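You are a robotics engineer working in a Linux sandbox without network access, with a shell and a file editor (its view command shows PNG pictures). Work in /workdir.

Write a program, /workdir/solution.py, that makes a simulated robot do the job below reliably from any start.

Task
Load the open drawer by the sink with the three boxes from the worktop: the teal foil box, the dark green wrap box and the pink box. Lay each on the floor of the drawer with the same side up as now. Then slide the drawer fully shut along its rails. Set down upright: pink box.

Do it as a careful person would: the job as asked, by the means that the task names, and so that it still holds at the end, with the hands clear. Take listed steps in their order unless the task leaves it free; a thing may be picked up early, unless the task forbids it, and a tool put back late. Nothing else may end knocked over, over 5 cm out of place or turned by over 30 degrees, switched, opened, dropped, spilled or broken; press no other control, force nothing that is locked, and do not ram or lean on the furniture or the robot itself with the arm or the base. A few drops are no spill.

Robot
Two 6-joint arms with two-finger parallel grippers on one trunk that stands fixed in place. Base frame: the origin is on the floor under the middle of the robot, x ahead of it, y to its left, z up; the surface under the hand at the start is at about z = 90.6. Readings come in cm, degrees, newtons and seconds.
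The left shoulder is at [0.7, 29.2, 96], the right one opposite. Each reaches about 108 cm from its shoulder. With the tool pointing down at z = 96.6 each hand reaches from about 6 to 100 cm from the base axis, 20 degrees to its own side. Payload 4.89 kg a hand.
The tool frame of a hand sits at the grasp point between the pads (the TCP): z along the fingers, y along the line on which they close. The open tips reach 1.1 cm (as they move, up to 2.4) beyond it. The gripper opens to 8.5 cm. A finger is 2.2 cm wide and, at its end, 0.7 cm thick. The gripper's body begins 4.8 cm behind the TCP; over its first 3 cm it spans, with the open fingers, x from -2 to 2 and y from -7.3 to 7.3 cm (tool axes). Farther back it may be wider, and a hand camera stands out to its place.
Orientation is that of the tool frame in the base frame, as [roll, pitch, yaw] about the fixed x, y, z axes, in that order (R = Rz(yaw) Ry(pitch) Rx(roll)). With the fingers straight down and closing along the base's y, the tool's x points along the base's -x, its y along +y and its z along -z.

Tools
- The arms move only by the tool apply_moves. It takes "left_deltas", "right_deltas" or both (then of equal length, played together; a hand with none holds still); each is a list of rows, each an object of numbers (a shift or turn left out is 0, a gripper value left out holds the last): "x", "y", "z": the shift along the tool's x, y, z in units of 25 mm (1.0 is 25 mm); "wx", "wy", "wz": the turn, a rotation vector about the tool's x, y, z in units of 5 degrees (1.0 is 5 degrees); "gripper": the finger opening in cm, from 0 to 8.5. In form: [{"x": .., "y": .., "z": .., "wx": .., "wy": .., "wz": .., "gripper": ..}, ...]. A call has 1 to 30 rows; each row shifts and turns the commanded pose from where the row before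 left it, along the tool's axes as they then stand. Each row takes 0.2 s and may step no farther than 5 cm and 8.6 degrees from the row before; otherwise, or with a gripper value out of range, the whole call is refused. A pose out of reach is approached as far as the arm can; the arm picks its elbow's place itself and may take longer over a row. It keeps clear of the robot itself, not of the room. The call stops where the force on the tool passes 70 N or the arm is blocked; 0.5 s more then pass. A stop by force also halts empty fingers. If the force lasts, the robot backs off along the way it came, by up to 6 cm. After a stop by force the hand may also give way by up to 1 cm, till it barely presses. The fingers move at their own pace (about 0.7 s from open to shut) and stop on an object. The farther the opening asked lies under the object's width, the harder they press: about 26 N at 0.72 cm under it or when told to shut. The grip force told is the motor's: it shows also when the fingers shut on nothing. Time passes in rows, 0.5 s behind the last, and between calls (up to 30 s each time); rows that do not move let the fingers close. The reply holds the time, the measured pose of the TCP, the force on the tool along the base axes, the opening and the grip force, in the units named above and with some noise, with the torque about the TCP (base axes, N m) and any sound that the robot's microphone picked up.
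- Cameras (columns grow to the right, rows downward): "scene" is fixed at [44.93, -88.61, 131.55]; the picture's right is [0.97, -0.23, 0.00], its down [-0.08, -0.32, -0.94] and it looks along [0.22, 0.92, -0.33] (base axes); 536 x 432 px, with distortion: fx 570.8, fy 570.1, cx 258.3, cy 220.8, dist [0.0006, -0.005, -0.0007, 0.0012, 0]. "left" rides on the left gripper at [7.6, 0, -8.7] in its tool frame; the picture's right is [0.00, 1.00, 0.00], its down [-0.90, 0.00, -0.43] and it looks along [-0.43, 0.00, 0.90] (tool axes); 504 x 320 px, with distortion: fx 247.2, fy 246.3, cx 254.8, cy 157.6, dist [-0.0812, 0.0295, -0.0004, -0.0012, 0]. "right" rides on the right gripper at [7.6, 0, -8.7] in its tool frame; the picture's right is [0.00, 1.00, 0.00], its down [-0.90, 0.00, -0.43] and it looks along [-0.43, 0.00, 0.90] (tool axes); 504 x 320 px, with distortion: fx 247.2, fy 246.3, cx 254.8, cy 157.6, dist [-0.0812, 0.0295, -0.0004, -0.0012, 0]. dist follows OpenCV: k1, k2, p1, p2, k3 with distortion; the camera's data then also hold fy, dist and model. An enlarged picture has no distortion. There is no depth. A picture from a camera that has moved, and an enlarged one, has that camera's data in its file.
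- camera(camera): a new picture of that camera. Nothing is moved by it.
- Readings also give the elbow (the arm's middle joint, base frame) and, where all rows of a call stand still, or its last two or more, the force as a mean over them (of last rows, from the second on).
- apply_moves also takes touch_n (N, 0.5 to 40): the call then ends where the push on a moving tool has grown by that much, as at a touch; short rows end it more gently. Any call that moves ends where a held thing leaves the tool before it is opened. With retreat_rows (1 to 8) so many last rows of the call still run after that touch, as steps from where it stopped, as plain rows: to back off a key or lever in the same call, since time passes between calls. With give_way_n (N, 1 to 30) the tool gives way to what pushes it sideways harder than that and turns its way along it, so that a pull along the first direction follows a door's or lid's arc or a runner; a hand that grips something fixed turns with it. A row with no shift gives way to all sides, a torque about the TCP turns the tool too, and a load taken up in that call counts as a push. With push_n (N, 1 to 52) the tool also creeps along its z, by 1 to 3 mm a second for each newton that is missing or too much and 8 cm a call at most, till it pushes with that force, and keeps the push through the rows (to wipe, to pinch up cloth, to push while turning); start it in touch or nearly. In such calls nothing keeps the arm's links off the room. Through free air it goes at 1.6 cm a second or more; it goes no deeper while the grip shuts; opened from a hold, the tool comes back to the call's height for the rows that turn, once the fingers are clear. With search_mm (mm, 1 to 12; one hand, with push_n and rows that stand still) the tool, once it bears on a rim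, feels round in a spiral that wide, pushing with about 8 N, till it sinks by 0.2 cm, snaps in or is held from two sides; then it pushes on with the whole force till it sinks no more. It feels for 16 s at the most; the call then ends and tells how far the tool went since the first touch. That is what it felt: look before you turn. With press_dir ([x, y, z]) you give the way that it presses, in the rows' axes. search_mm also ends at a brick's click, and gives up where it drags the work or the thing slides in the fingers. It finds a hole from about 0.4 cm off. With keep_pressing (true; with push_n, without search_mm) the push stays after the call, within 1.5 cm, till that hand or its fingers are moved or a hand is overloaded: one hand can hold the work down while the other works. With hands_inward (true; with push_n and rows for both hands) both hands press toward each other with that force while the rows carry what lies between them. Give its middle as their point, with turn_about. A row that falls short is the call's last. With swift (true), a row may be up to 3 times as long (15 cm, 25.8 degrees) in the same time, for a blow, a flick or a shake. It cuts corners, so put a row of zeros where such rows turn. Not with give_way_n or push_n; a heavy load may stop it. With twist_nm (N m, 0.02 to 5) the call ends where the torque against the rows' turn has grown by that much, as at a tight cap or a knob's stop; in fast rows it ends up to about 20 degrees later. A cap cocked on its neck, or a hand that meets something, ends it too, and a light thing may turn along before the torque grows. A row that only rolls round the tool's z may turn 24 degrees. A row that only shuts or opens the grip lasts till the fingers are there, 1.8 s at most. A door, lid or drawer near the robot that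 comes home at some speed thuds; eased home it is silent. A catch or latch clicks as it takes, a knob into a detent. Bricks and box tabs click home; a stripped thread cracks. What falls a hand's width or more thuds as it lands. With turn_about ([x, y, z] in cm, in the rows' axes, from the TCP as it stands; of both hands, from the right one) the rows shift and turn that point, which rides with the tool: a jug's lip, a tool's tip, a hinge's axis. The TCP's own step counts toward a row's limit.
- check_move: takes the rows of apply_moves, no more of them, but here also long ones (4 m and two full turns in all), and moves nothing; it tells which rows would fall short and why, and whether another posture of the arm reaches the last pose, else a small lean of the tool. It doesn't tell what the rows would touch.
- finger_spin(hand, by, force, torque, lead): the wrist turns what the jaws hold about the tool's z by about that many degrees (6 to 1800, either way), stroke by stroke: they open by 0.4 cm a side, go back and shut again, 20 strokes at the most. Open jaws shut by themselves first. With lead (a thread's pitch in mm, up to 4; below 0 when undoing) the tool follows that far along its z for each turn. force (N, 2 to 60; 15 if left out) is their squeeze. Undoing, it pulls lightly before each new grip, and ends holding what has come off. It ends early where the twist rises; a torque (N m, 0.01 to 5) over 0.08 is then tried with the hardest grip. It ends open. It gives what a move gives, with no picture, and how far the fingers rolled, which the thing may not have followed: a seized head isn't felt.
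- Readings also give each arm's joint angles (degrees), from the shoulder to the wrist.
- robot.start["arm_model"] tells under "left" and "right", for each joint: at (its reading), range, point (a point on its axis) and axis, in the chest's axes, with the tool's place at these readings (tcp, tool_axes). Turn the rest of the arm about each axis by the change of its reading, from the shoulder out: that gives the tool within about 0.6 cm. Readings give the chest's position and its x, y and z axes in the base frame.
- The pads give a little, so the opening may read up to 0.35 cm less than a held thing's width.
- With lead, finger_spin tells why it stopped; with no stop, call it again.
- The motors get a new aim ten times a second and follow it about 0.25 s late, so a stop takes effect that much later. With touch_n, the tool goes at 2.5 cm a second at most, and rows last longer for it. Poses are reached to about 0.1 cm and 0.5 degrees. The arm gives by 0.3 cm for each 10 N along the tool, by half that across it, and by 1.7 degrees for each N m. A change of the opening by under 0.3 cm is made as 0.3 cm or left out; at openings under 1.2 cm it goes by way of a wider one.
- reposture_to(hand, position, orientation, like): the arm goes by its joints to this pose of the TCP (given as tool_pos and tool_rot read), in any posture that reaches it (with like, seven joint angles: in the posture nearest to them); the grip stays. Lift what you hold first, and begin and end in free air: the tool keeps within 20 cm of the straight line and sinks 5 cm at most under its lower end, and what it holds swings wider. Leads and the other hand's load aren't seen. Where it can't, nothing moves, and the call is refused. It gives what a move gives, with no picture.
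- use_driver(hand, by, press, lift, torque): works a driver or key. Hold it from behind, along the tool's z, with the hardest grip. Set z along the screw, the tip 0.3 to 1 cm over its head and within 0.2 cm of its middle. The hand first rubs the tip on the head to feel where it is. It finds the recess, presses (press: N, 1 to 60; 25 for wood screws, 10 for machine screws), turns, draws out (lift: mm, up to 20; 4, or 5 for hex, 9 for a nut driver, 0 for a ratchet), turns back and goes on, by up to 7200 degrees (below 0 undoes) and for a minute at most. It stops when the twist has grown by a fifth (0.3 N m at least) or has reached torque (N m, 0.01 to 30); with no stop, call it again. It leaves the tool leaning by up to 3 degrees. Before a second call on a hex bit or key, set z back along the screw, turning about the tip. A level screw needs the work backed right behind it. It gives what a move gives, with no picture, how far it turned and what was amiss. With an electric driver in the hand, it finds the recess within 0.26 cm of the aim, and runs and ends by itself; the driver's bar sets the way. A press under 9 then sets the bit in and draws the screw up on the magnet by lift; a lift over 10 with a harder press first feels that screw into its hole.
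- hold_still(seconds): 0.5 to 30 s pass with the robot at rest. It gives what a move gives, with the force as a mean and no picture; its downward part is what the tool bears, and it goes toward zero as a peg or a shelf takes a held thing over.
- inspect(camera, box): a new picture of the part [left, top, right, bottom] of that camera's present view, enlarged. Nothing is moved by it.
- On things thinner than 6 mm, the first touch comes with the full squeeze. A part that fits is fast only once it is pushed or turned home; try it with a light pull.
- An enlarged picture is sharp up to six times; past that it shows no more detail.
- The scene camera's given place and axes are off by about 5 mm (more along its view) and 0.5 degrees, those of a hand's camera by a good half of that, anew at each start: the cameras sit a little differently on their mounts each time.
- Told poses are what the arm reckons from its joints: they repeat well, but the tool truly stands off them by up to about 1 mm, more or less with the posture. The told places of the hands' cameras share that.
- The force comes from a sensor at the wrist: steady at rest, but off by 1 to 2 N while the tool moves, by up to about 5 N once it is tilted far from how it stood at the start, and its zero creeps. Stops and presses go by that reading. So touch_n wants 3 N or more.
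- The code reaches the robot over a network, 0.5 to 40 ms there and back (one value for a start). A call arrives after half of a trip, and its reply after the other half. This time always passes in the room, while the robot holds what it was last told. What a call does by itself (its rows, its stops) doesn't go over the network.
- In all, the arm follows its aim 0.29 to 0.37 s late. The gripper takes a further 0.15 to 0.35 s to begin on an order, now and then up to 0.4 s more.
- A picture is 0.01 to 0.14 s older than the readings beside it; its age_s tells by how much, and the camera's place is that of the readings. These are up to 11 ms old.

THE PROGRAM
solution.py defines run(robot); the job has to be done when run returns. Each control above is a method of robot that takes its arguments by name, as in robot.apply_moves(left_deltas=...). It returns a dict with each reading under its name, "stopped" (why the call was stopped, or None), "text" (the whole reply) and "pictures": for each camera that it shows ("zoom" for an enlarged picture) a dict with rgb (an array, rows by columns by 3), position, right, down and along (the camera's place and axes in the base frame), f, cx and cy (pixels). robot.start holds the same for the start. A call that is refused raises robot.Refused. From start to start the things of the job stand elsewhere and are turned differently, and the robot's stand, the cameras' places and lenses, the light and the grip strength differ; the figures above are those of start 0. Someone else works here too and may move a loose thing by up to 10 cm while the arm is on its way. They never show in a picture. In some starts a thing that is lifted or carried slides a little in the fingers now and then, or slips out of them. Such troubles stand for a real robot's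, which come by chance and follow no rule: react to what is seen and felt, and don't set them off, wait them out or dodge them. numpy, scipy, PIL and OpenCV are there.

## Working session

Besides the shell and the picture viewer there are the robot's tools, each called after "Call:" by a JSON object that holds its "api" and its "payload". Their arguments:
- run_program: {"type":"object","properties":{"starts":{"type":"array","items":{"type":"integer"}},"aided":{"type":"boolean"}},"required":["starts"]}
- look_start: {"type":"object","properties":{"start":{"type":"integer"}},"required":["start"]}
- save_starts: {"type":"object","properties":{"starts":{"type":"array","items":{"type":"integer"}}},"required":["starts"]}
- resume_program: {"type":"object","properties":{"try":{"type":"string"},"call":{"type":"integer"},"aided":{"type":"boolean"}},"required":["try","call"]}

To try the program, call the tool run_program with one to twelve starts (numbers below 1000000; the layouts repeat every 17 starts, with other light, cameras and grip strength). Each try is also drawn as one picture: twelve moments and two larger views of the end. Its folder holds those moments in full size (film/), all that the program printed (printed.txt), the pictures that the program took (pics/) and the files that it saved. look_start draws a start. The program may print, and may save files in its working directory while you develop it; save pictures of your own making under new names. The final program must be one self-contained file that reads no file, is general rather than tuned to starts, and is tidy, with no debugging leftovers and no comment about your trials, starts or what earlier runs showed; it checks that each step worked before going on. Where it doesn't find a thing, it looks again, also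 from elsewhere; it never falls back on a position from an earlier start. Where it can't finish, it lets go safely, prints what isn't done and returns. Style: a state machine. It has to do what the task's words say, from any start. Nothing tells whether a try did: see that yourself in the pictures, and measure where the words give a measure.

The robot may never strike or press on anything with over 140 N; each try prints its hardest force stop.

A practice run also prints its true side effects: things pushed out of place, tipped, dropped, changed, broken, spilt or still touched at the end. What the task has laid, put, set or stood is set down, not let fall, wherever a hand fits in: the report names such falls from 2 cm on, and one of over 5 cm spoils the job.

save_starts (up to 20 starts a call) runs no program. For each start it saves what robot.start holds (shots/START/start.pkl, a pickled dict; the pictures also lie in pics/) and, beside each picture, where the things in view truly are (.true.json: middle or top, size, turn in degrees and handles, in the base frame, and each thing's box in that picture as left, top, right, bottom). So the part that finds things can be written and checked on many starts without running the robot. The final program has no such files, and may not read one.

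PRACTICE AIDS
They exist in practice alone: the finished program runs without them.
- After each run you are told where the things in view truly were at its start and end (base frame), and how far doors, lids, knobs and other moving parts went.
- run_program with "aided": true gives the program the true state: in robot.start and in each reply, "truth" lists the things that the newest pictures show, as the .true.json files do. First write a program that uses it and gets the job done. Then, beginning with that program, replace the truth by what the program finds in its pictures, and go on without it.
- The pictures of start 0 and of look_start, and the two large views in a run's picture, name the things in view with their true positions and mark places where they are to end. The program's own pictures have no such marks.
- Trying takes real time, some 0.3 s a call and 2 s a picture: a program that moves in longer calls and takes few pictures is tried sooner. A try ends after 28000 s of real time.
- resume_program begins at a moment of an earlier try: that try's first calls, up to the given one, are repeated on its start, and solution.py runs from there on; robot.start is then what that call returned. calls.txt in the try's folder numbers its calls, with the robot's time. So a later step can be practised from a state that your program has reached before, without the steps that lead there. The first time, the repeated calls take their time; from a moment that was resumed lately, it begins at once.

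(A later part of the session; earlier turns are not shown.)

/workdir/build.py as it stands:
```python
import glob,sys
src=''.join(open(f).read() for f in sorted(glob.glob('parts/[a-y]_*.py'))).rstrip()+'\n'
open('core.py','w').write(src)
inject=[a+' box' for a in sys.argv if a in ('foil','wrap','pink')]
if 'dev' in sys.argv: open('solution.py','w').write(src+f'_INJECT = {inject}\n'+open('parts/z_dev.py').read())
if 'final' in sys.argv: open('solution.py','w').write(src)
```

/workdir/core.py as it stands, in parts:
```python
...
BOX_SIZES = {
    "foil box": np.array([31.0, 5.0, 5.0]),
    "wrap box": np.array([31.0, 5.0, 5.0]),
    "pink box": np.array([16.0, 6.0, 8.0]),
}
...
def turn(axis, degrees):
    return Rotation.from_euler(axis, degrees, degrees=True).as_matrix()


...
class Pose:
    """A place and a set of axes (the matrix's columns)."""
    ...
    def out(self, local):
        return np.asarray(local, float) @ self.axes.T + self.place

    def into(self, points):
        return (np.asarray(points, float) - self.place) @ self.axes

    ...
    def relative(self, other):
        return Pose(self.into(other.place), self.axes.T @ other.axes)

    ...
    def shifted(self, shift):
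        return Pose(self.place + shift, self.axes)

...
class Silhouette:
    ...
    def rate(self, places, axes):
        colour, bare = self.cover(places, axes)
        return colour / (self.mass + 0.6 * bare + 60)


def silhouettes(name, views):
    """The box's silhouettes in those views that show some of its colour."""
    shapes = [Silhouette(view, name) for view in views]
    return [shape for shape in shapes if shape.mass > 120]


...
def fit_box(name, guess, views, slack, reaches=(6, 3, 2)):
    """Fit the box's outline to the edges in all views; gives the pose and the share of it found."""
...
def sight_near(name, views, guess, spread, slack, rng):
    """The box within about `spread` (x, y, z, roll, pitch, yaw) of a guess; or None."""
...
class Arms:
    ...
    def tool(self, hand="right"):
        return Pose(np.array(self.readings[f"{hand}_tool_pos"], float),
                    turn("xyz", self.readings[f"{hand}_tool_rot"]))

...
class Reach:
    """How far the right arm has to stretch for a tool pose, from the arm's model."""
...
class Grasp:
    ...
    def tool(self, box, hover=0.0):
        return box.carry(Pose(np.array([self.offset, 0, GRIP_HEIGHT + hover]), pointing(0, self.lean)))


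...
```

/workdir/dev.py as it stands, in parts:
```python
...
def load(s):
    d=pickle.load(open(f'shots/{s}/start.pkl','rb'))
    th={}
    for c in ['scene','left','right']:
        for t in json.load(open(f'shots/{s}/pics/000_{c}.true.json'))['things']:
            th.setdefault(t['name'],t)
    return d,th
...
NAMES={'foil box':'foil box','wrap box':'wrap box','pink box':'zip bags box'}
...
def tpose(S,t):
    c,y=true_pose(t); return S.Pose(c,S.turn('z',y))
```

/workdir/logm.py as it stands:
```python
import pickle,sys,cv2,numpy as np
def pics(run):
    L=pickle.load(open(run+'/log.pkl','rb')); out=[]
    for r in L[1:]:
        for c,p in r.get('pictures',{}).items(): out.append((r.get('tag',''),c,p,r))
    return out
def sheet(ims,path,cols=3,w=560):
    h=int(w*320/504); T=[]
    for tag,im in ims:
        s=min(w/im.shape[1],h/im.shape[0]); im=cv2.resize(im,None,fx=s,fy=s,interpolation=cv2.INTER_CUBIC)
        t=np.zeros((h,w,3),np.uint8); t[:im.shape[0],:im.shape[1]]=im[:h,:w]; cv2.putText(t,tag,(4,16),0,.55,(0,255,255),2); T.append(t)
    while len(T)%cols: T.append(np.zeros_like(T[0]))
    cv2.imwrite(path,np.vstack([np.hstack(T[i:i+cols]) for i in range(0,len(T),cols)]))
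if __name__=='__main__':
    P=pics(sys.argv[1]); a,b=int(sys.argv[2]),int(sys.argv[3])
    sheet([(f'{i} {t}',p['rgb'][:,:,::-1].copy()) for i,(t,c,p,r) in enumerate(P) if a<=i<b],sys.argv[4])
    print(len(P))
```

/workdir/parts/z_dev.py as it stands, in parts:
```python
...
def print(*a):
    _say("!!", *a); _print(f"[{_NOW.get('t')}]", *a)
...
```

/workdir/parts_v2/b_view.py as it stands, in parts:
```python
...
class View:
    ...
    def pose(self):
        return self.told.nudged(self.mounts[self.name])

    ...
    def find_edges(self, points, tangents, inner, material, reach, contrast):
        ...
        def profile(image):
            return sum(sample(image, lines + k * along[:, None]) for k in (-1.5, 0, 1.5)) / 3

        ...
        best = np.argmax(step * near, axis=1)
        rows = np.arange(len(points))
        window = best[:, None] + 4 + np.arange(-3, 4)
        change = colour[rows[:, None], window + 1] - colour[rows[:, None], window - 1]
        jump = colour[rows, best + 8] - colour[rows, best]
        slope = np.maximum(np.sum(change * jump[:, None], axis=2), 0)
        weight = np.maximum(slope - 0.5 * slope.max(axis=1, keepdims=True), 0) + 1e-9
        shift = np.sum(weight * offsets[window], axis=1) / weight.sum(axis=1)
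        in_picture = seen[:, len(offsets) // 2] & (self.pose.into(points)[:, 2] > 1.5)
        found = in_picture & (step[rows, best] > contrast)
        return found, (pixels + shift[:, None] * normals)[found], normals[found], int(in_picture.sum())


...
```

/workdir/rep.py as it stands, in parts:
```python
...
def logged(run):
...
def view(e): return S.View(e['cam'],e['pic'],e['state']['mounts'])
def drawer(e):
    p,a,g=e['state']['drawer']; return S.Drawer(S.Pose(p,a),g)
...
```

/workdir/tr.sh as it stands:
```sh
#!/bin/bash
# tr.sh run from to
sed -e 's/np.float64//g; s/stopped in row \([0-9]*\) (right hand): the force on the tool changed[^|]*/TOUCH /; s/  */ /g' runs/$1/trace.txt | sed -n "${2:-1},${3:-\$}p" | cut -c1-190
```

```bash
cd /workdir && ./tr.sh 014_start39 | awk '/sight_flat wrap box \[ -5.03/{f=1} f' | cut -c1-165 | head -70; echo; ./tr.sh 014_start38 | grep -v "^ [0-9]* t" | awk '/INJECT lower/{f=1} f' | head -60 | cut -c1-150
```

```text
 sight_flat wrap box [ -5.03 -10.13 20.7 ] [ -0. 0. -12.81] r0.58 s0.17 err [ 4.33 -3.27 5.1 -14.67] ttilt 66
 sight_flat pink box [-28.74 21.43 22.2 ] [ -0.01 -0.03 153.21] r0.82 s0.67 err [ 0.02 -0.1 -0.19 0.36] ttilt 0
 265 t383.7 9r [ 2. 0.07 40.96] [-179.8, -11.8, 135.1] F [-1.2, 0.5, 0.9] gap 8.5 0.0 | [-9.46 -7. 15.6 ] 47.0 66
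 267 t387.4 15r [ 1.93 0.02 40.91] [179.7, -11.9, -134.7] F [-0.8, 0.7, 0.2] gap 8.5 0.0 | [-9.46 -7. 15.6 ] 47.0 66
 sight_flat foil box [3.25 7.71 2.52] [ -0.02 0.02 -179.13] r0.87 s0.82 err [-0.02 -0.11 -0.17 0.01] ttilt 0
 sight_flat wrap box [-12.52 -8.35 20.7 ] [ 0.01 0. 21.8 ] r0.58 s0.15 err [-3.1 -1.25 5.1 19.94] ttilt 66
 sight_tumbled wrap box [-9.34 -6.96 15.37] [ 8.57 65.31 9.49] r0.82 s0.66 err [ 0.13 0.04 -0.22 7.64] ttilt 66
 sight_flat pink box [-28.6 21.31 22.24] [ -0.02 0. -27.32] r0.78 s0.57 err [-0.16 -0.06 -0.16 -0.17] ttilt 0
GRASP wrap box
 plan_grasp (0.0, -30, 7.5)
 270 t393.6 16r [-2.87 -6.95 36.7 ] [-175.6, 35.7, 139.5] F [-0.6, -1.8, 1.0] gap 7.53 0.0 | [-9.46 -7. 15.6 ] 47.0 66
 271 t400.0 29r 7.0 [-2.85 -6.98 23.79] [-175.6, 35.7, 139.5] F [0.2, -1.4, 0.3] gap 7.53 0.0 | [-9.46 -7. 15.6 ] 47.0 66
 sight_near wrap box [-9.21 -6.85 15.4 ] [16.48 65.51 9.63] r0.90 s0.83 err [ 0.26 0.15 -0.2 7.77] ttilt 66
 plan_grasp (0.0, -30, 7.5)
 274 t402.7 8r [-2.78 -7.84 36.81] [-171.4, 36.1, 134.8] F [-0.5, -1.3, 0.8] gap 7.53 0.0 | [-9.46 -7. 15.6 ] 47.0 66
 275 t409.4 30r 7.0 [-2.72 -7.8 23.66] [-171.4, 36.1, 134.8] F [-0.2, -1.2, 0.8] gap 7.53 0.0 | [-9.46 -7. 15.6 ] 47.0 66
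 276 t412.4 12r 7.0 [-2.63 -7.81 18.34] [-171.3, 36.1, 134.9] F [-0.2, -0.9, 0.3] gap 7.53 0.0 | [-9.46 -7. 15.6 ] 47.0 66
 sight_near wrap box [-9.13 -7.12 15.64] [ 9.52 65.56 9.59] r0.90 s0.83 err [ 0.33 -0.13 0.04 7.74] ttilt 66
 plan_grasp (0.0, -30, 7.5)
 279 t415.3 9r [-2.73 -7.06 37.01] [-175.5, 35.5, 138.5] F [0.0, -1.5, 1.2] gap 7.53 0.0 | [-9.46 -7. 15.6 ] 47.0 66
 280 t422.0 30r 7.0 [-2.75 -7.12 23.67] [-175.3, 35.9, 139.0] F [-0.1, -1.4, 0.8] gap 7.53 0.1 | [-9.46 -7. 15.6 ] 47.0 66
 281 t425.0 12r 7.0 [-2.66 -7.16 18.46] [-175.4, 35.9, 139.0] F [0.2, -1.3, 1.5] gap 7.53 0.1 | [-9.46 -7. 15.6 ] 47.0 66
 sight_near wrap box [-9.12 -7.1 15.61] [ 9.69 65.78 9.89] r0.86 s0.84 err [ 0.34 -0.11 0.01 8.04] ttilt 66
 284 t426.7 4r [-2.66 -7.16 18.46] [-175.4, 35.9, 139.0] F [0.7, -1.5, 1.6] gap 7.53 0.1 | [-9.46 -7. 15.6 ] 47.0 66
 285 t431.8 22r 5.0 [-8.52 -7.05 15.95] [-174.7, 36.1, 139.4] F [0.4, -1.5, 0.3] gap 7.53 0.1 | [-9.46 -7. 15.6 ] 47.0 66
 286 t433.4 3r [-8.52 -7.04 15.95] [-174.7, 36.1, 139.4] F [-0.2, -1.8, 0.1] gap 4.93 8.4 | [-9.46 -7. 15.5 ] 47.0 66
 sight_near wrap box [-9.19 -7.1 15.18] [10.23 66.78 10.3 ] r0.86 s0.60 err [ 0.27 -0.11 -0.32 8.45] ttilt 66
CARRY wrap box
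 plan_place [ 3.35 -7.5 2.5 ]
PARK wrap box
 plan_carry ['[-9.19 -7.1 35.59]', '[-9.7 -7.15 34.94]', '[-14.75 -7.6 28.5 ]', '[-19.29 -8. 22.7 ]']
 289 t438.6 26r [-14.68 -7.44 29.89] [-179.5, -24.7, 144.4] F [-2.3, 1.8, -2.5] gap 4.93 8.9 | [-14.84 -7.41 28.8 ] 54.0 5
 290 t439.8 8r [-15.65 -7.42 28.55] [179.9, -25.6, 145.0] F [-2.5, 2.3, -1.1] gap 4.93 8.9 | [-15.76 -7.48 27.5 ] 55.0 4
!! PARK: the right hand fell short of its goal
RECOVER wrap box
 sight_near wrap box [-15.61 -7.53 27.25] [-0.03 3.69 9.64] r0.79 s0.67 err [ 0.14 -0.07 -0.25 -0.22] ttilt 4
PARK wrap box
 plan_carry ['[-15.61 -7.53 27.39]', '[-15.79 -7.55 27.34]', '[-17.63 -7.79 26.85]', '[-19.29 -8. 26.4 ]']
 293 t441.1 6r [-15.81 -7.38 28.58] [179.8, -25.6, 145.1] F [-2.5, 2.1, -1.7] gap 4.93 8.2 | [-15.97 -7.41 27.5 ] 55.0 4
 294 t442.1 5r [-16.42 -7.26 28.35] [179.2, -26.2, 145.3] F [-2.5, 1.8, -2.3] gap 4.93 8.9 | [-16.54 -7.27 27.3 ] 54.0 4
!! PARK: the right hand fell short of its goal
RECOVER wrap box
 sight_near wrap box [-16.36 -7.38 27.06] [-0.7 3.31 9.5 ] r0.78 s0.67 err [ 0.16 -0.14 -0.23 0.65] ttilt 4
PARK wrap box
 plan_carry ['[-16.36 -7.38 27.32]', '[-16.5 -7.41 27.27]', '[-17.97 -7.72 26.81]', '[-19.29 -8. 26.4 ]']
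 297 t443.4 5r [-16.56 -7.18 28.42] [179.3, -26.3, 144.7] F [-2.5, 2.1, -2.3] gap 4.93 8.8 | [-16.75 -7.2 27.4 ] 54.0 4
 298 t444.4 5r [-16.77 -7.08 28.35] [179.3, -26.3, 144.8] F [-2.2, 2.6, -2.2] gap 4.93 8.9 | [-16.89 -7.06 27.3 ] 54.0 4
!! PARK: the right hand fell short of its goal
RECOVER wrap box
 sight_near wrap box [-16.71 -7.2 27.04] [-0.65 3.17 9.04] r0.78 s0.67 err [ 0.16 -0.17 -0.26 0.18] ttilt 4
PARK wrap box
 plan_carry ['[-16.71 -7.2 27.28]', '[-16.84 -7.24 27.24]', '[-18.13 -7.64 26.8 ]', '[-19.29 -8. 26.4 ]']
 301 t445.6 5r [-16.94 -7.05 28.4 ] [178.9, -26.6, 144.8] F [-2.1, 2.5, -2.3] gap 4.93 8.3 | [-17.03 -7.06 27.3 ] 54.0 3
 302 t446.7 5r [-17.24 -6.97 28.21] [178.6, -27.0, 144.9] F [-2.5, 2.6, -2.0] gap 4.93 8.5 | [-17.38 -6.98 27.2 ] 54.0 3
!! PARK: the right hand fell short of its goal
RECOVER wrap box
 sight_near wrap box [-17.15 -7.08 26.93] [-1.34 2.51 8.88] r0.77 s0.67 err [ 0.21 -0.13 -0.27 0.02] ttilt 3
PARK wrap box
 plan_carry ['[-17.15 -7.08 27.14]', '[-17.26 -7.13 27.1 ]', '[-18.33 -7.59 26.73]', '[-19.29 -8. 26.4 ]']
 305 t448.0 5r [-17.39 -6.88 28.27] [178.5, -27.0, 144.9] F [-2.0, 2.8, -2.3] gap 4.93 8.2 | [-17.45 -6.91 27.2 ] 54.0 3
 306 t449.0 5r [-17.59 -6.84 28.09] [178.5, -27.0, 144.9] F [-2.2, 2.8, -2.0] gap 4.93 8.6 | [-17.67 -6.84 27. ] 54.0 3
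!! PARK: the right hand fell short of its goal
RECOVER wrap box
 sight_near wrap box [-17.49 -6.96 26.8 ] [-1.47 2.48 8.86] r0.77 s0.68 err [ 0.16 -0.14 -0.2 0.01] ttilt 3
PARK wrap box
 plan_carry ['[-17.49 -6.96 27.13]', '[-17.58 -6.91 27.1 ]', '[-18.48 -6.43 26.73]', '[-19.29 -6. 26.4 ]']
 309 t450.3 5r [-17.64 -6.74 28.36] [178.3, -27.5, 144.7] F [-2.3, 2.2, -2.0] gap 4.93 8.9 | [-17.74 -6.77 27.3 ] 53.0 3
 310 t451.4 5r [-18.11 -6.35 28.04] [178.5, -27.7, 144.7] F [-2.1, 2.3, -3.1] gap 4.93 8.8 | [-18.23 -6.42 27. ] 54.0 3
!! PARK: the right hand fell short of its goal
RECOVER wrap box

 INJECT lower 5
!! LOWER: the held thing left the tool (made on purpose)
RECOVER wrap box
CHECK wrap box
 fit_drawer (array([59.23, -5.83, 73.25]), 134.94, (-13.38), (0.64))
CHOOSE wrap box
FIND wrap box
 find_bowl (array([-36.41, 5.25, 20.3 ]), 0.67, array([-0.45, 0.41, 0.04]))
 sight_flat wrap box [ 3.5 -7.44 2.51] [0. 0.01 2.58] r0.74 s0.67 err [ 0.06 0.16 0.04 -0.49] ttilt 0
 sight_flat pink box [-32.98 23.41 22.22] [-0.01 -0.01 34.27] r0.89 s0.91 err [-0.28 0.27 0.05 0.2 ] ttilt 0
 sight_flat foil box [3.34 7.57 2.53] [ 0.01 -0.01 0.05] r0.84 s0.83 err [-0.02 0.11 0.07 -0.02] ttilt 0
 sight_flat wrap box [ 3.53 -7.54 2.54] [ -0. 0.02 -177.69] r0.85 s0.74 err [ 0.08 0.05 0.08 -0.76] ttilt 0
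 sight_flat pink box [-32.97 23.39 22.21] [ 0.01 0.01 -145.62] r0.88 s0.79 err [-0.28 0.28 0.04 0.31] ttilt 0
GRASP wrap box
 plan_grasp (0.0, 0, 7.5)
 sight_near wrap box [ 4.14 -7.55 2.86] [-0.02 0.39 2.43] r0.88 s0.71 err [ 0.69 0.01 0.39 -0.64] ttilt 0
 plan_grasp (0.0, 0, 7.5)
 sight_near wrap box [ 4.23 -7.68 2.94] [-4.71 0.03 2.59] r0.84 s0.74 err [ 0.78 -0.12 0.48 -0.48] ttilt 0
 plan_grasp (0.0, 0, 7.5)
 sight_near wrap box [ 3.86 -7.32 2.66] [8.78 0.14 2.58] r0.85 s0.74 err [ 0.42 0.26 0.2 -0.49] ttilt 0
 plan_grasp None
DRAG wrap box
!! There is no room or reach to take the wrap box.
CHOOSE wrap box
FIND wrap box
 find_bowl (array([-36.91, 5.25, 20.3 ]), 0.65, array([-0.09, 0.05, 0.04]))
 sight_flat wrap box [ 3.5 -7.44 2.51] [ -0. -0.02 -177.39] r0.74 s0.68 err [ 0.06 0.16 0.05 -0.46] ttilt 0
 sight_flat pink box [-33. 23.45 22.21] [-0. -0.01 33.94] r0.88 s0.90 err [-0.29 0.22 0.05 -0.13] ttilt 0
 sight_flat foil box [3.35 7.57 2.53] [ 0.01 -0.01 -0.01] r0.84 s0.80 err [-0.01 0.11 0.07 -0.08] ttilt 0
 sight_flat wrap box [ 3.54 -7.61 2.53] [-0. -0. 2.28] r0.84 s0.77 err [ 0.09 -0.01 0.07 -0.79] ttilt 0
 sight_flat pink box [-33. 23.44 22.21] [ 0. 0.01 -145.96] r0.87 s0.78 err [-0.29 0.22 0.05 -0.03] ttilt 0
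GRASP wrap box
 plan_grasp (0.0, 0, 6.4)
 sight_near wrap box [ 4.12 -7.6 2.9 ] [-1.35 0.36 2.4 ] r0.88 s0.71 err [ 0.67 -0.04 0.44 -0.67] ttilt 0
 plan_grasp (0.0, 0, 7.5)
 sight_near wrap box [ 4.21 -7.69 2.96] [-4.99 0.07 2.62] r0.83 s0.74 err [ 0.76 -0.13 0.5 -0.45] ttilt 0
 plan_grasp (0.0, 0, 7.5)
 sight_near wrap box [ 4.43 -7.69 2.94] [-6.85 0.39 2.69] r0.85 s0.74 err [ 0.98 -0.15 0.47 -0.38] ttilt 0
 sight_near wrap box [ 3.49 -7.76 2.77] [-6.77 0.14 2.71] r0.83 s0.66 err [-0.03 0.05 0.11 -0.36] ttilt 4
CARRY wrap box
 plan_place [ 3.29 -7.5 2.5 ]
 plan_carry ['[ 3.49 -7.76 4.81]', '[ 3.49 -7.76 4.81]', '[ 3.48 -7.75 4.8 ]', '[ 3.38 -7.62 4.64]', '[ 3.29 -7.5 4.5 ]']
 sight_near wrap box [ 3.42 -7.74 4.51] [-7.11 -0.05 2.63] r0.83 s0.69 err [-0.09 0.08 0.04 -0.44] ttilt 6
LOWER wrap box
 sight_near wrap box [ 3.06 -7.52 4.47] [ 0.18 -0.83 0.16] r0.82 s0.74 err [-0.32 0.01 0. 0.09] ttilt 1
CHECK wrap box
 fit_drawer (array([59.24, -5.82, 73.26]), 134.92, (-13.35), (0.66))
 sight_flat foil box [3.41 7.6 2.53] [ -0.01 -0.01 -179.85] r0.83 s0.76 err [0.05 0.14 0.06 0.08] ttilt 0
 sight_flat wrap box [ 3.79 -7.64 2.56] [ 0. 0.01 -0.26] r0.88 s0.75 err [ 0.13 0.02 0.09 -0.33] ttilt 0
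CHOOSE wrap box
FIND pink box
 find_bowl (array([-36.91, 5.25, 20.3 ]), 0.64, array([-0.09, 0.05, 0.04]))
 sight_flat pink box [-33.01 23.43 22.22] [ 0. 0.01 -146.09] r0.88 s0.93 err [-0.27 0.22 0.05 -0.16] ttilt 0
 plan_place [3.29 0. 4. ]
GRASP pink box
 plan_grasp (0.0, 0, 8.5)
 sight_near pink box [-33.18 23.5 22.27] [ 0.01 0.01 33.61] r0.92 s0.90 err [-0.17 0.07 0.1 -0.46] ttilt 0
 plan_grasp (0.0, 0, 8.5)
 sight_near pink box [-33.18 23.51 22.27] [ 0.01 -0.04 33.75] r0.93 s0.95 err [-0.17 0.07 0.11 -0.32] ttilt 0
 sight_near pink box [-33.2 23.57 22.16] [ 0. -0.61 33.44] r0.93 s0.94 err [-0.18 0. -0.01 0.36] ttilt 0
```

```bash
cd /workdir && cat > /tmp/a.py <<'EOF'
import pickle, numpy as np, sys
sys.path.insert(0,'/workdir')
import core as S
L=pickle.load(open('runs/014_start39/log.pkl','rb'))
R=S.Reach(L[0]); print(L[0]['arm_model']['right']['range'], R.base, R.span, R.aside, R.knuckle, R.hand)
def stretch(tool):
    wrist = tool.out([0, 0, -R.hand]) - R.base
    heading = np.arctan2(wrist[1], wrist[0]) - np.arcsin(min(R.aside / np.hypot(*wrist[:2]), 1))
    normal = np.array([-np.sin(heading), np.cos(heading), 0]); outward = np.cross(tool.axes[:, 2], normal)
    return np.linalg.norm(wrist - R.aside * normal - R.knuckle * outward / np.linalg.norm(outward))/R.span
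for e in L:
    if e.get('n') in (286,289,290,294,310) :
        t=S.Pose(np.array(e['right_tool_pos']),S.turn('xyz',e['right_tool_rot']))
        print(e['n'],e['right_tool_pos'],e['right_joint angles'],stretch(t)); 
        if e['n']==290: print(e['text'][:700])
EOF
python3 /tmp/a.py
```

```text
[[-170.0, 170.0], [-95.0, 112.0], [0.0, 0.0], [2.0, 164.0], [-66.0, 273.0], [-170.0, 170.0], [-175.0, 175.0]] [  6.   -41.98  96.  ] 81.69904061880955 13.398907000000001 9.996249062493186 24.212162
286 [73.76, -3.31, 88.95] [30.3, 46.5, 0.0, 71.1, 125.0, 125.8, 70.2] 0.8139411437382589
289 [78.4, -7.37, 102.89] [10.7, 66.4, 0.0, 1.1, 49.6, 72.8, 43.4] 1.0002153749320304
290 [79.08, -8.07, 101.55] [9.9, 67.1, 0.0, 2.0, 50.3, 72.1, 41.9] 0.9997570478895398
time: 439.8
left_tool_pos: [66.18, 28.44, 117.24]
left_tool_rot: [179.7, 31.2, 95.5]
left_force: [0.1, -1.3, -2.1]
left_torque: [-0.01, 0.03, 0.0]
left_finger_gap: 8.5
left_finger_force: 0.1
left_joint angles: [-12.1, 11.1, 0.0, 77.7, 85.1, 59.0, -97.5]
left_elbow: [14.1, 42.98, 137.7]
right_tool_pos: [79.08, -8.07, 101.55]
right_tool_rot: [179.9, -25.6, 145.0]
right_force: [-2.5, 2.3, -1.1]
right_torque: [-0.39, -0.33, 0.03]
right_finger_gap: 4.93
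right_finger_force: 8.9
right_joint angles: [9.9, 67.1, 0.0, 2.0, 50.3, 72.1, 41.9]
right_elbow: [44.37, -34.59, 112.6]
right hand out of reach, approached as far as the arm can: row 3 (row 3: joint 3 at its end (1 is at the shoulder); short by 1.
294 [79.51, -8.72, 101.35] [9.2, 67.7, 0.0, 1.2, 49.9, 71.5, 41.1] 1.000406441145297
310 [80.07, -10.56, 101.04] [7.5, 66.2, 0.0, 4.9, 51.0, 70.4, 39.7] 0.999283978958431
```

```bash
cd /workdir && cat rep.py | head -50; ./tr.sh 014_start39 | sed -n 8,34p | cut -c1-140
```

```text
"""replay helpers: views of a logged run"""
from dev import *
import core as S
def logged(run):
    L=pickle.load(open(f'runs/{run}/log.pkl','rb')); out={}; st=None; tr={}; rd=L[0]
    for r in L[1:]:
        if 'state' in r: st=r; continue
        if 'sight' in r: continue
        for t in r.get('truth',[]): tr[t['name']]=t
        if 'right_tool_pos' in r: rd=r
        for c,p in r.get('pictures',{}).items():
            if r['call']=='camera': out[r['n']]=dict(cam=c,pic=p,state=st,truth=dict(tr),tag=r['tag'],rd=rd)
    return out
def view(e): return S.View(e['cam'],e['pic'],e['state']['mounts'])
def drawer(e):
    p,a,g=e['state']['drawer']; return S.Drawer(S.Pose(p,a),g)
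def show(run,ns,path='v/a.png',cols=3,maps=None):
    import logm
    E=logged(run); ims=[]
    for n in ns:
        e=E[n]; v=view(e)
        ims.append((f"{n} {e['tag']}",overlay(S,v,[(k,tpose(S,e['truth'][t]),(0,0,255)) for k,t in NAMES.items() if t in e['truth'] and e['truth'][t]['tilt']<3],maps=maps)))
    logm.sheet(ims,path,cols)
if __name__=='__main__':
    import sys; show(sys.argv[1],list(map(int,sys.argv[2:])))
FIND foil box
 7 t15.2 15r [-17.27 -2.03 46.81] [-180.0, 10.1, 135.2] F [-0.3, 0.0, -0.3] gap 8.5 0.0 | [-21.21 -8.95 20.9 ] -32.0 0
 find_bowl (array([-37.04, 6.5 , 20.3 ]), 0.62, array([ 0.03, -0.02, -0.2 ]))
 sight_flat foil box [-21.16 -8.87 20.65] [ -0.02 -0.01 102.79] r0.87 s0.92 err [-0.07 0.06 -0.25 -0.06] ttilt 0
 sight_flat wrap box [-31.38 -19.32 20.64] [ 0.01 0.05 -89.95] r0.86 s0.86 err [ 0.22 -0.18 -0.25 0.19] ttilt 0
 sight_flat pink box [-28.71 21.42 22.21] [ -0. -0.03 153.19] r0.82 s0.67 err [-0.01 -0.11 -0.19 0.34] ttilt 0
GRASP foil box
 plan_grasp (0.0, 0, 7.5)
 10 t19.9 16r [-20.74 -7.92 33.22] [179.8, -0.1, -122.1] F [-0.4, 0.0, 1.4] gap 7.53 0.1 | [-21.21 -8.95 20.9 ] -32.0 0
 sight_near foil box [-21.12 -8.87 20.65] [ -0.02 0.01 102.85] r0.89 s0.95 err [-0.06 0.1 -0.24 -0.01] ttilt 0
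 plan_grasp (0.0, 0, 7.5)
 13 t21.6 4r [-21.14 -8.88 33.26] [179.8, -0.1, -122.2] F [-0.4, 0.3, 0.2] gap 7.53 0.0 | [-21.21 -8.95 20.9 ] -32.0 0
 14 t24.9 13r 7.0 [-21.15 -8.9 27.76] [-180.0, 0.3, -121.7] F [-1.1, 0.1, 0.1] gap 7.53 0.1 | [-21.21 -8.95 20.9 ] -32.0 0
 sight_near foil box [-21.48 -7.16 20.67] [ -0.03 0. 102.86] r0.90 s0.81 err [-1.81 0.13 -0.23 0. ] ttilt 0
 plan_grasp (0.0, 0, 7.5)
 17 t26.8 5r [-21.41 -7.19 32.2 ] [-179.6, -0.3, -122.2] F [-0.9, -0.5, -0.3] gap 7.53 0.0 | [-21.21 -8.95 20.9 ] -32.0 0
 18 t29.4 10r 7.0 [-21.47 -7.17 27.85] [179.9, -0.1, -122.2] F [-0.5, 0.3, 0.6] gap 7.53 0.0 | [-21.21 -8.95 20.9 ] -32.0 0
 sight_near foil box [-21.09 -8.81 20.68] [ -0.03 -0. 102.94] r0.87 s0.90 err [-0.11 0.15 -0.22 0.08] ttilt 0
 plan_grasp (0.0, 0, 7.5)
 21 t31.3 5r [-20.72 -7.87 32.19] [180.0, 0.0, -121.6] F [-0.4, 0.0, 0.6] gap 7.53 0.2 | [-21.21 -8.95 20.9 ] -32.0 0
 22 t34.1 11r 7.0 [-21.05 -8.91 27.83] [-179.9, 0.3, -122.1] F [-0.6, 0.5, 0.9] gap 7.53 0.0 | [-21.21 -8.95 20.9 ] -32.0 0
 sight_near foil box [-21.38 -7.57 20.69] [ -0.03 -0. 102.88] r0.90 s0.80 err [-1.39 0.14 -0.21 0.02] ttilt 0
 plan_grasp (0.0, 0, 7.5)
 25 t35.8 4r [-21.46 -7.57 27.82] [179.9, -0.2, -122.1] F [-1.1, -0.1, 0.1] gap 7.53 0.0 | [-21.21 -8.95 20.9 ] -32.0 0
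 sight_near foil box [-21.07 -8.84 20.69] [ -0.04 -0.01 102.94] r0.88 s0.92 err [-0.09 0.16 -0.21 0.09] ttilt 0
CHOOSE foil box
FIND foil box
```

```bash
cd /workdir && python3 build.py dev && python3 rep.py 014_start39 15 16 19 20
```

```text
(no output)
```

View /workdir/v/a.png

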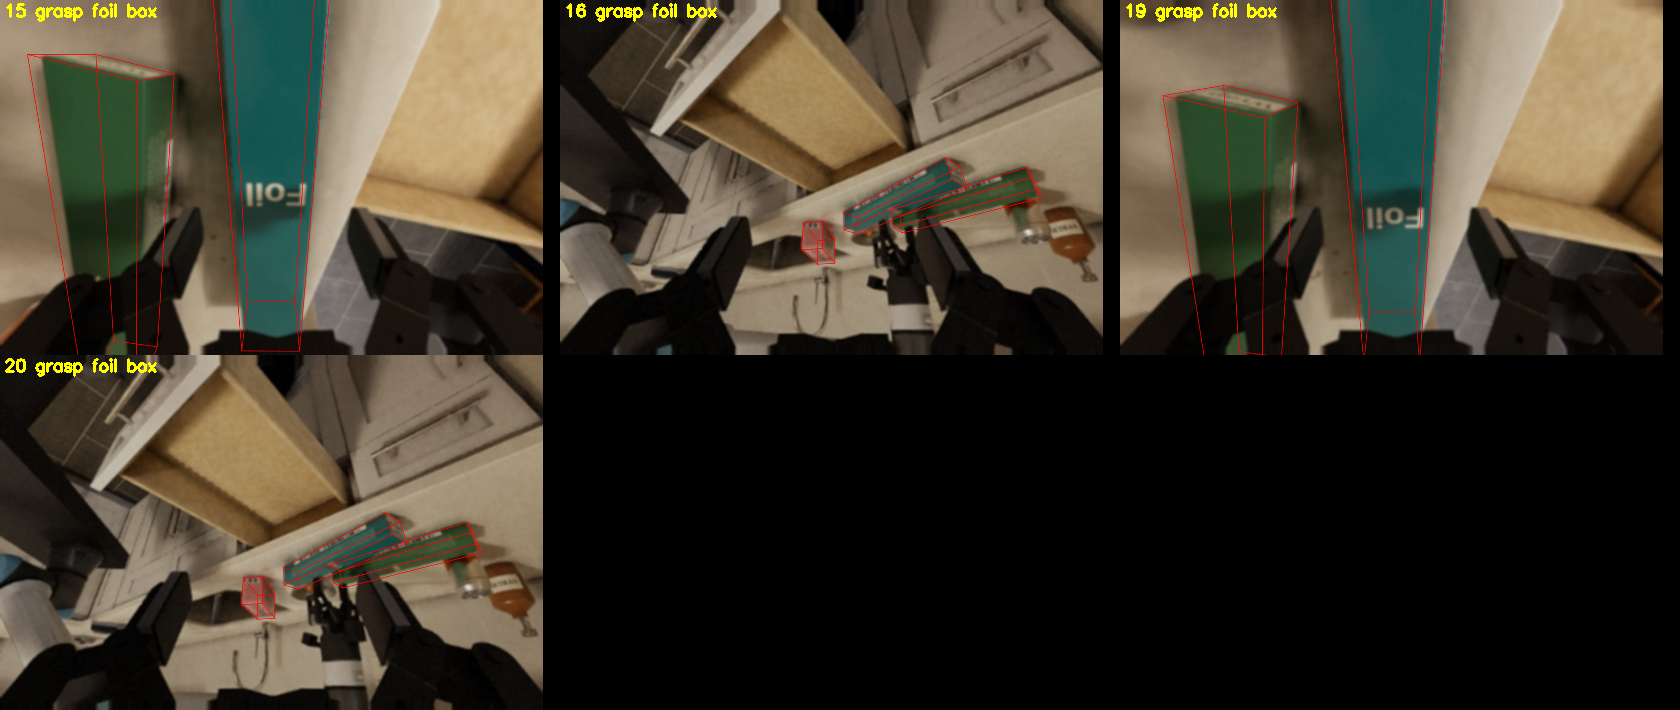

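```bash
cd /workdir && cat > t_near.py <<'EOF'
import os; os.environ['OMP_NUM_THREADS']='1'; os.environ['OPENBLAS_NUM_THREADS']='1'
from rep import *
import glob,sys,time,collections
from multiprocessing import Pool
cv2.setNumThreads(1)
def job(run):
    E=logged(run); out=[]; rng=np.random.default_rng(0); seen=set()
    for n,e in E.items():
        st,_,name=e['tag'].partition(' ')
        if st not in('grasp','lower','carry') or e['cam']!='right' or n+1 not in E: continue
        t=E[n+1]['truth'].get(NAMES[name])
        if not t or t['tilt']>2: continue
        d=drawer(e); tp=tpose(S,t); tz=e['rd']['right_tool_pos'][2]-tp.place[2]; held=e['rd']['right_finger_force']>3
        kind=(st+('-held' if held else '-hover' if tz<9 else '-high'), 'pink' if 'pink' in name else 'long', 'dr' if d.pose.into(tp.place)[2]<15 else 'top')
        key=(kind,name,tuple(np.round(tp.place/2)))
        if key in seen: continue
        seen.add(key); V=[view(e),view(E[n+1])]
        for shift in (0.5,SH):
            g=tp.shifted(tp.axes[:,0]*shift*rng.choice([-1,1]))
            s=S.sight_near(name,V,g,*(([1.2,0,.8,0,6,0],S.GRIPPED) if held else ([5,5,0,0,0,12],S.RESTING)),rng)
            if s is None: continue
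            r=tp.relative(s.pose); out.append((kind+(shift,),[*np.abs(r.place),abs(r.yaw),s.rating,s.share],run,n))
    return out
SH=float(os.environ.get('SH',3))
if __name__=='__main__':
    runs=sorted(os.path.basename(r) for a in sys.argv[1:] for r in glob.glob(f'runs/{a}*'))
    R=sum(Pool(2).map(job,runs),[]); G=collections.defaultdict(list)
    for k,v,*_ in R: G[k].append(v)
    np.set_printoptions(precision=2,suppress=True)
    for k in sorted(G): A=np.array(G[k]); print(*k,len(A),'x',np.percentile(A[:,0],[50,90,100]),'y',A[:,1].max().round(2),'z',A[:,2].max().round(2),'yaw',A[:,3].max().round(1),'r',A[:,4].min().round(2),'s',np.percentile(A[:,5],[0,50]))
EOF
time python3 t_near.py 012 014_start39 014_start36
python3 - <<'EOF'
p='/workdir/parts/b_view.py'; s=open(p).read()
old="""        in_picture = seen[:, len(offsets) // 2] & (self.pose.into(points)[:, 2] > 1.5)
"""
new="""        in_picture = seen[:, len(offsets) // 2] & (self.pose.into(points)[:, 2] > 1.5)
        if material in BOX_SIZES:   # what borders on black may only be hidden by a gripper
            in_picture &= profile(self.maps["dark"])[rows, best + 8] < 0.8
"""
assert old in s; open(p,'w').write(s.replace(old,new))
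EOF
python3 build.py dev; python3 t_near.py 012 014_start39 014_start36
```

```text
carry-held long dr 0.5 1 x [0.43 0.43 0.43] y 0.12 z 0.13 yaw 0.2 r 0.79 s [0.62 0.62]
carry-held long dr 3.0 1 x [0.48 0.48 0.48] y 0.12 z 0.13 yaw 0.2 r 0.78 s [0.62 0.62]
carry-held long top 0.5 4 x [0.01 0.02 0.02] y 0.18 z 0.34 yaw 0.2 r 0.74 s [0.74 0.77]
carry-held long top 3.0 4 x [0.01 0.02 0.02] y 0.19 z 0.34 yaw 0.2 r 0.74 s [0.74 0.77]
carry-held pink top 0.5 1 x [0.15 0.15 0.15] y 0.12 z 0.04 yaw 0.1 r 0.92 s [0.83 0.83]
carry-held pink top 3.0 1 x [0.15 0.15 0.15] y 0.12 z 0.04 yaw 0.1 r 0.92 s [0.83 0.83]
grasp-held long dr 0.5 1 x [1.12 1.12 1.12] y 0.07 z 0.23 yaw 0.1 r 0.76 s [0.64 0.64]
grasp-held long dr 3.0 1 x [1.12 1.12 1.12] y 0.07 z 0.23 yaw 0.1 r 0.76 s [0.64 0.64]
grasp-held long top 0.5 47 x [0.1  0.45 0.63] y 0.24 z 0.45 yaw 0.7 r 0.69 s [0.75 0.82]
grasp-held long top 3.0 47 x [0.1  0.45 0.64] y 0.24 z 0.45 yaw 0.7 r 0.69 s [0.75 0.82]
grasp-held pink top 0.5 13 x [0.13 0.3  0.37] y 0.3 z 0.42 yaw 0.6 r 0.85 s [0.71 0.86]
grasp-held pink top 3.0 13 x [0.16 0.43 3.66] y 0.3 z 0.43 yaw 0.6 r 0.84 s [0.66 0.86]
grasp-high long dr 0.5 3 x [0.02 0.29 0.36] y 0.05 z 0.05 yaw 0.6 r 0.73 s [0.58 0.81]
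grasp-high long dr 3.0 3 x [0.02 0.29 0.36] y 0.05 z 0.05 yaw 0.6 r 0.72 s [0.58 0.81]
grasp-high long top 0.5 48 x [0.12 0.45 0.58] y 0.26 z 0.08 yaw 0.7 r 0.7 s [0.46 0.88]
grasp-high long top 3.0 48 x [0.12 0.45 0.58] y 0.26 z 0.08 yaw 0.7 r 0.7 s [0.46 0.88]
grasp-high pink top 0.5 13 x [0.15 0.23 0.32] y 0.35 z 0.06 yaw 0.9 r 0.87 s [0.57 0.7 ]
grasp-high pink top 3.0 13 x [0.15 0.23 0.32] y 0.35 z 0.06 yaw 0.9 r 0.87 s [0.57 0.69]
grasp-hover long dr 0.5 3 x [0.14 0.71 0.85] y 0.06 z 0.05 yaw 0.7 r 0.76 s [0.63 0.73]
grasp-hover long dr 3.0 3 x [0.14 0.65 0.77] y 0.06 z 0.05 yaw 0.7 r 0.75 s [0.63 0.72]
grasp-hover long top 0.5 47 x [0.11 0.54 1.84] y 0.25 z 0.08 yaw 1.2 r 0.7 s [0.47 0.81]
grasp-hover long top 3.0 47 x [0.1  0.54 1.83] y 0.27 z 0.08 yaw 1.2 r 0.7 s [0.47 0.81]
grasp-hover pink top 0.5 13 x [0.12 0.29 0.31] y 0.38 z 0.07 yaw 0.8 r 0.88 s [0.54 0.69]
grasp-hover pink top 3.0 13 x [0.12 0.29 0.31] y 0.38 z 0.07 yaw 0.8 r 0.88 s [0.54 0.69]
lower-held long dr 0.5 26 x [0.08 0.2  0.45] y 0.15 z 0.53 yaw 0.5 r 0.69 s [0.5  0.84]
lower-held long dr 3.0 26 x [0.09 0.21 0.44] y 0.15 z 0.48 yaw 0.5 r 0.69 s [0.5  0.84]
lower-held long top 0.5 23 x [0.16 0.29 0.47] y 0.22 z 0.47 yaw 0.5 r 0.76 s [0.6  0.83]
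lower-held long top 3.0 23 x [0.16 0.3  0.51] y 0.22 z 0.48 yaw 0.5 r 0.76 s [0.61 0.84]
lower-held pink dr 0.5 13 x [0.11 0.23 0.36] y 0.2 z 0.46 yaw 0.4 r 0.9 s [0.72 0.9 ]
lower-held pink dr 3.0 13 x [0.11 0.23 0.36] y 0.2 z 0.46 yaw 0.4 r 0.89 s [0.72 0.9 ]
lower-held pink top 0.5 13 x [0.16 0.29 0.31] y 0.19 z 0.43 yaw 0.4 r 0.91 s [0.69 0.89]
lower-held pink top 3.0 13 x [0.16 0.29 0.31] y 0.19 z 0.43 yaw 0.4 r 0.9 s [0.69 0.89]
carry-held long dr 0.5 1 x [0.13 0.13 0.13] y 0.13 z 0.18 yaw 0.2 r 0.79 s [0.82 0.82]
carry-held long dr 3.0 1 x [0.11 0.11 0.11] y 0.14 z 0.21 yaw 0.1 r 0.78 s [0.79 0.79]
carry-held long top 0.5 4 x [0.02 0.03 0.03] y 0.18 z 0.34 yaw 0.2 r 0.74 s [0.84 0.88]
carry-held long top 3.0 4 x [0.02 0.03 0.04] y 0.18 z 0.34 yaw 0.2 r 0.74 s [0.84 0.88]
carry-held pink top 0.5 1 x [0.16 0.16 0.16] y 0.11 z 0.01 yaw 0.1 r 0.92 s [0.91 0.91]
carry-held pink top 3.0 1 x [0.16 0.16 0.16] y 0.12 z 0.02 yaw 0.1 r 0.92 s [0.92 0.92]
grasp-held long dr 0.5 1 x [0.01 0.01 0.01] y 0.09 z 0.33 yaw 0.0 r 0.76 s [0.79 0.79]
grasp-held long dr 3.0 1 x [0.06 0.06 0.06] y 0.09 z 0.35 yaw 0.0 r 0.76 s [0.77 0.77]
grasp-held long top 0.5 47 x [0.1  0.46 0.65] y 0.23 z 0.46 yaw 0.7 r 0.69 s [0.79 0.9 ]
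grasp-held long top 3.0 47 x [0.1  0.45 0.65] y 0.23 z 0.45 yaw 0.7 r 0.69 s [0.79 0.9 ]
grasp-held pink top 0.5 13 x [0.15 0.37 0.42] y 0.29 z 0.47 yaw 0.6 r 0.85 s [0.51 0.89]
grasp-held pink top 3.0 13 x [0.15 0.41 3.65] y 0.29 z 0.48 yaw 0.6 r 0.84 s [0.51 0.89]
grasp-high long dr 0.5 3 x [0.04 0.28 0.34] y 0.05 z 0.03 yaw 0.6 r 0.73 s [0.89 0.9 ]
grasp-high long dr 3.0 3 x [0.04 0.28 0.34] y 0.05 z 0.03 yaw 0.6 r 0.72 s [0.89 0.9 ]
grasp-high long top 0.5 48 x [0.11 0.45 0.58] y 0.26 z 0.08 yaw 0.7 r 0.7 s [0.44 0.89]
grasp-high long top 3.0 48 x [0.11 0.45 0.58] y 0.26 z 0.08 yaw 0.8 r 0.7 s [0.44 0.89]
grasp-high pink top 0.5 13 x [0.15 0.23 0.32] y 0.35 z 0.07 yaw 0.9 r 0.87 s [0.55 0.71]
grasp-high pink top 3.0 13 x [0.15 0.23 0.32] y 0.35 z 0.06 yaw 0.9 r 0.87 s [0.55 0.71]
grasp-hover long dr 0.5 3 x [0.4  0.68 0.75] y 0.06 z 0.02 yaw 0.6 r 0.76 s [0.76 0.84]
grasp-hover long dr 3.0 3 x [0.4  0.88 1.  ] y 0.06 z 0.02 yaw 0.6 r 0.75 s [0.81 0.84]
grasp-hover long top 0.5 47 x [0.11 0.55 1.75] y 0.66 z 0.07 yaw 3.3 r 0.7 s [0.5  0.81]
grasp-hover long top 3.0 47 x [0.1  0.53 1.75] y 0.66 z 0.07 yaw 3.3 r 0.7 s [0.5  0.81]
grasp-hover pink top 0.5 13 x [0.12 0.29 0.31] y 0.38 z 0.07 yaw 0.7 r 0.88 s [0.53 0.68]
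grasp-hover pink top 3.0 13 x [0.12 0.29 0.31] y 0.38 z 0.07 yaw 0.7 r 0.88 s [0.53 0.68]
lower-held long dr 0.5 26 x [0.11 0.35 0.43] y 0.17 z 0.49 yaw 0.5 r 0.69 s [0.35 0.9 ]
lower-held long dr 3.0 26 x [0.1  0.38 0.84] y 0.18 z 0.49 yaw 0.6 r 0.69 s [0.43 0.89]
lower-held long top 0.5 23 x [0.16 0.39 0.53] y 0.21 z 0.47 yaw 0.5 r 0.76 s [0.69 0.86]
lower-held long top 3.0 23 x [0.16 0.38 0.53] y 0.21 z 0.47 yaw 0.5 r 0.76 s [0.69 0.87]
lower-held pink dr 0.5 13 x [0.1  0.23 0.36] y 0.2 z 0.47 yaw 0.4 r 0.9 s [0.58 0.92]
lower-held pink dr 3.0 13 x [0.11 0.23 0.36] y 0.2 z 0.47 yaw 0.4 r 0.89 s [0.71 0.91]
lower-held pink top 0.5 13 x [0.16 0.28 0.34] y 0.18 z 0.44 yaw 0.4 r 0.91 s [0.8  0.93]
lower-held pink top 3.0 13 x [0.16 0.28 0.34] y 0.18 z 0.44 yaw 0.4 r 0.9 s [0.79 0.93]
real	0m34.041s
user	0m58.994s
sys	0m0.556s
```

```bash
cd /workdir && cp parts_v2/b_view.py parts/b_view.py && python3 build.py dev && cat > /tmp/a.py <<'EOF'
import sys; sys.path.insert(0,'/workdir')
from rep import *
import logm
E=logged('014_start39'); n=15; name='foil box'
V=[view(E[n]),view(E[n+1])]; tp=tpose(S,E[n+1]['truth'][name]); rng=np.random.default_rng(0)
sh=S.silhouettes(name,V); print([s.mass for s in sh])
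for dx in np.arange(-3,3.1,1):
    g=tp.shifted(tp.axes[:,0]*dx+[0,0,-.23]); f,s=S.fit_box(name,g,V,S.RESTING)
    print(dx,[float(s_.rate(g.place[None],g.axes[None])[0].round(3)) for s_ in sh],tp.relative(f).place.round(2),round(s,2))
ims=[]
for v in V:
    m=np.dstack([v.maps[name]*255,v.maps['wrap box']*255,v.maps['dark']*120]).astype(np.uint8); ims.append(('m',m))
logm.sheet(ims,'v/a.png',2)
EOF
python3 /tmp/a.py
```

```text
[25448.478515625, 3094.13134765625]
-3.0 [0.909, 0.743] [-1.81  0.14 -0.22] 0.82
-2.0 [0.959, 0.798] [-1.81  0.13 -0.22] 0.82
-1.0 [0.966, 0.819] [-1.82  0.14 -0.22] 0.81
0.0 [0.923, 0.812] [-0.14  0.14 -0.23] 0.9
1.0 [0.911, 0.772] [-0.14  0.14 -0.22] 0.9
2.0 [0.904, 0.738] [-0.18  0.14 -0.22] 0.88
3.0 [0.904, 0.698] [-0.11  0.14 -0.22] 0.9
```

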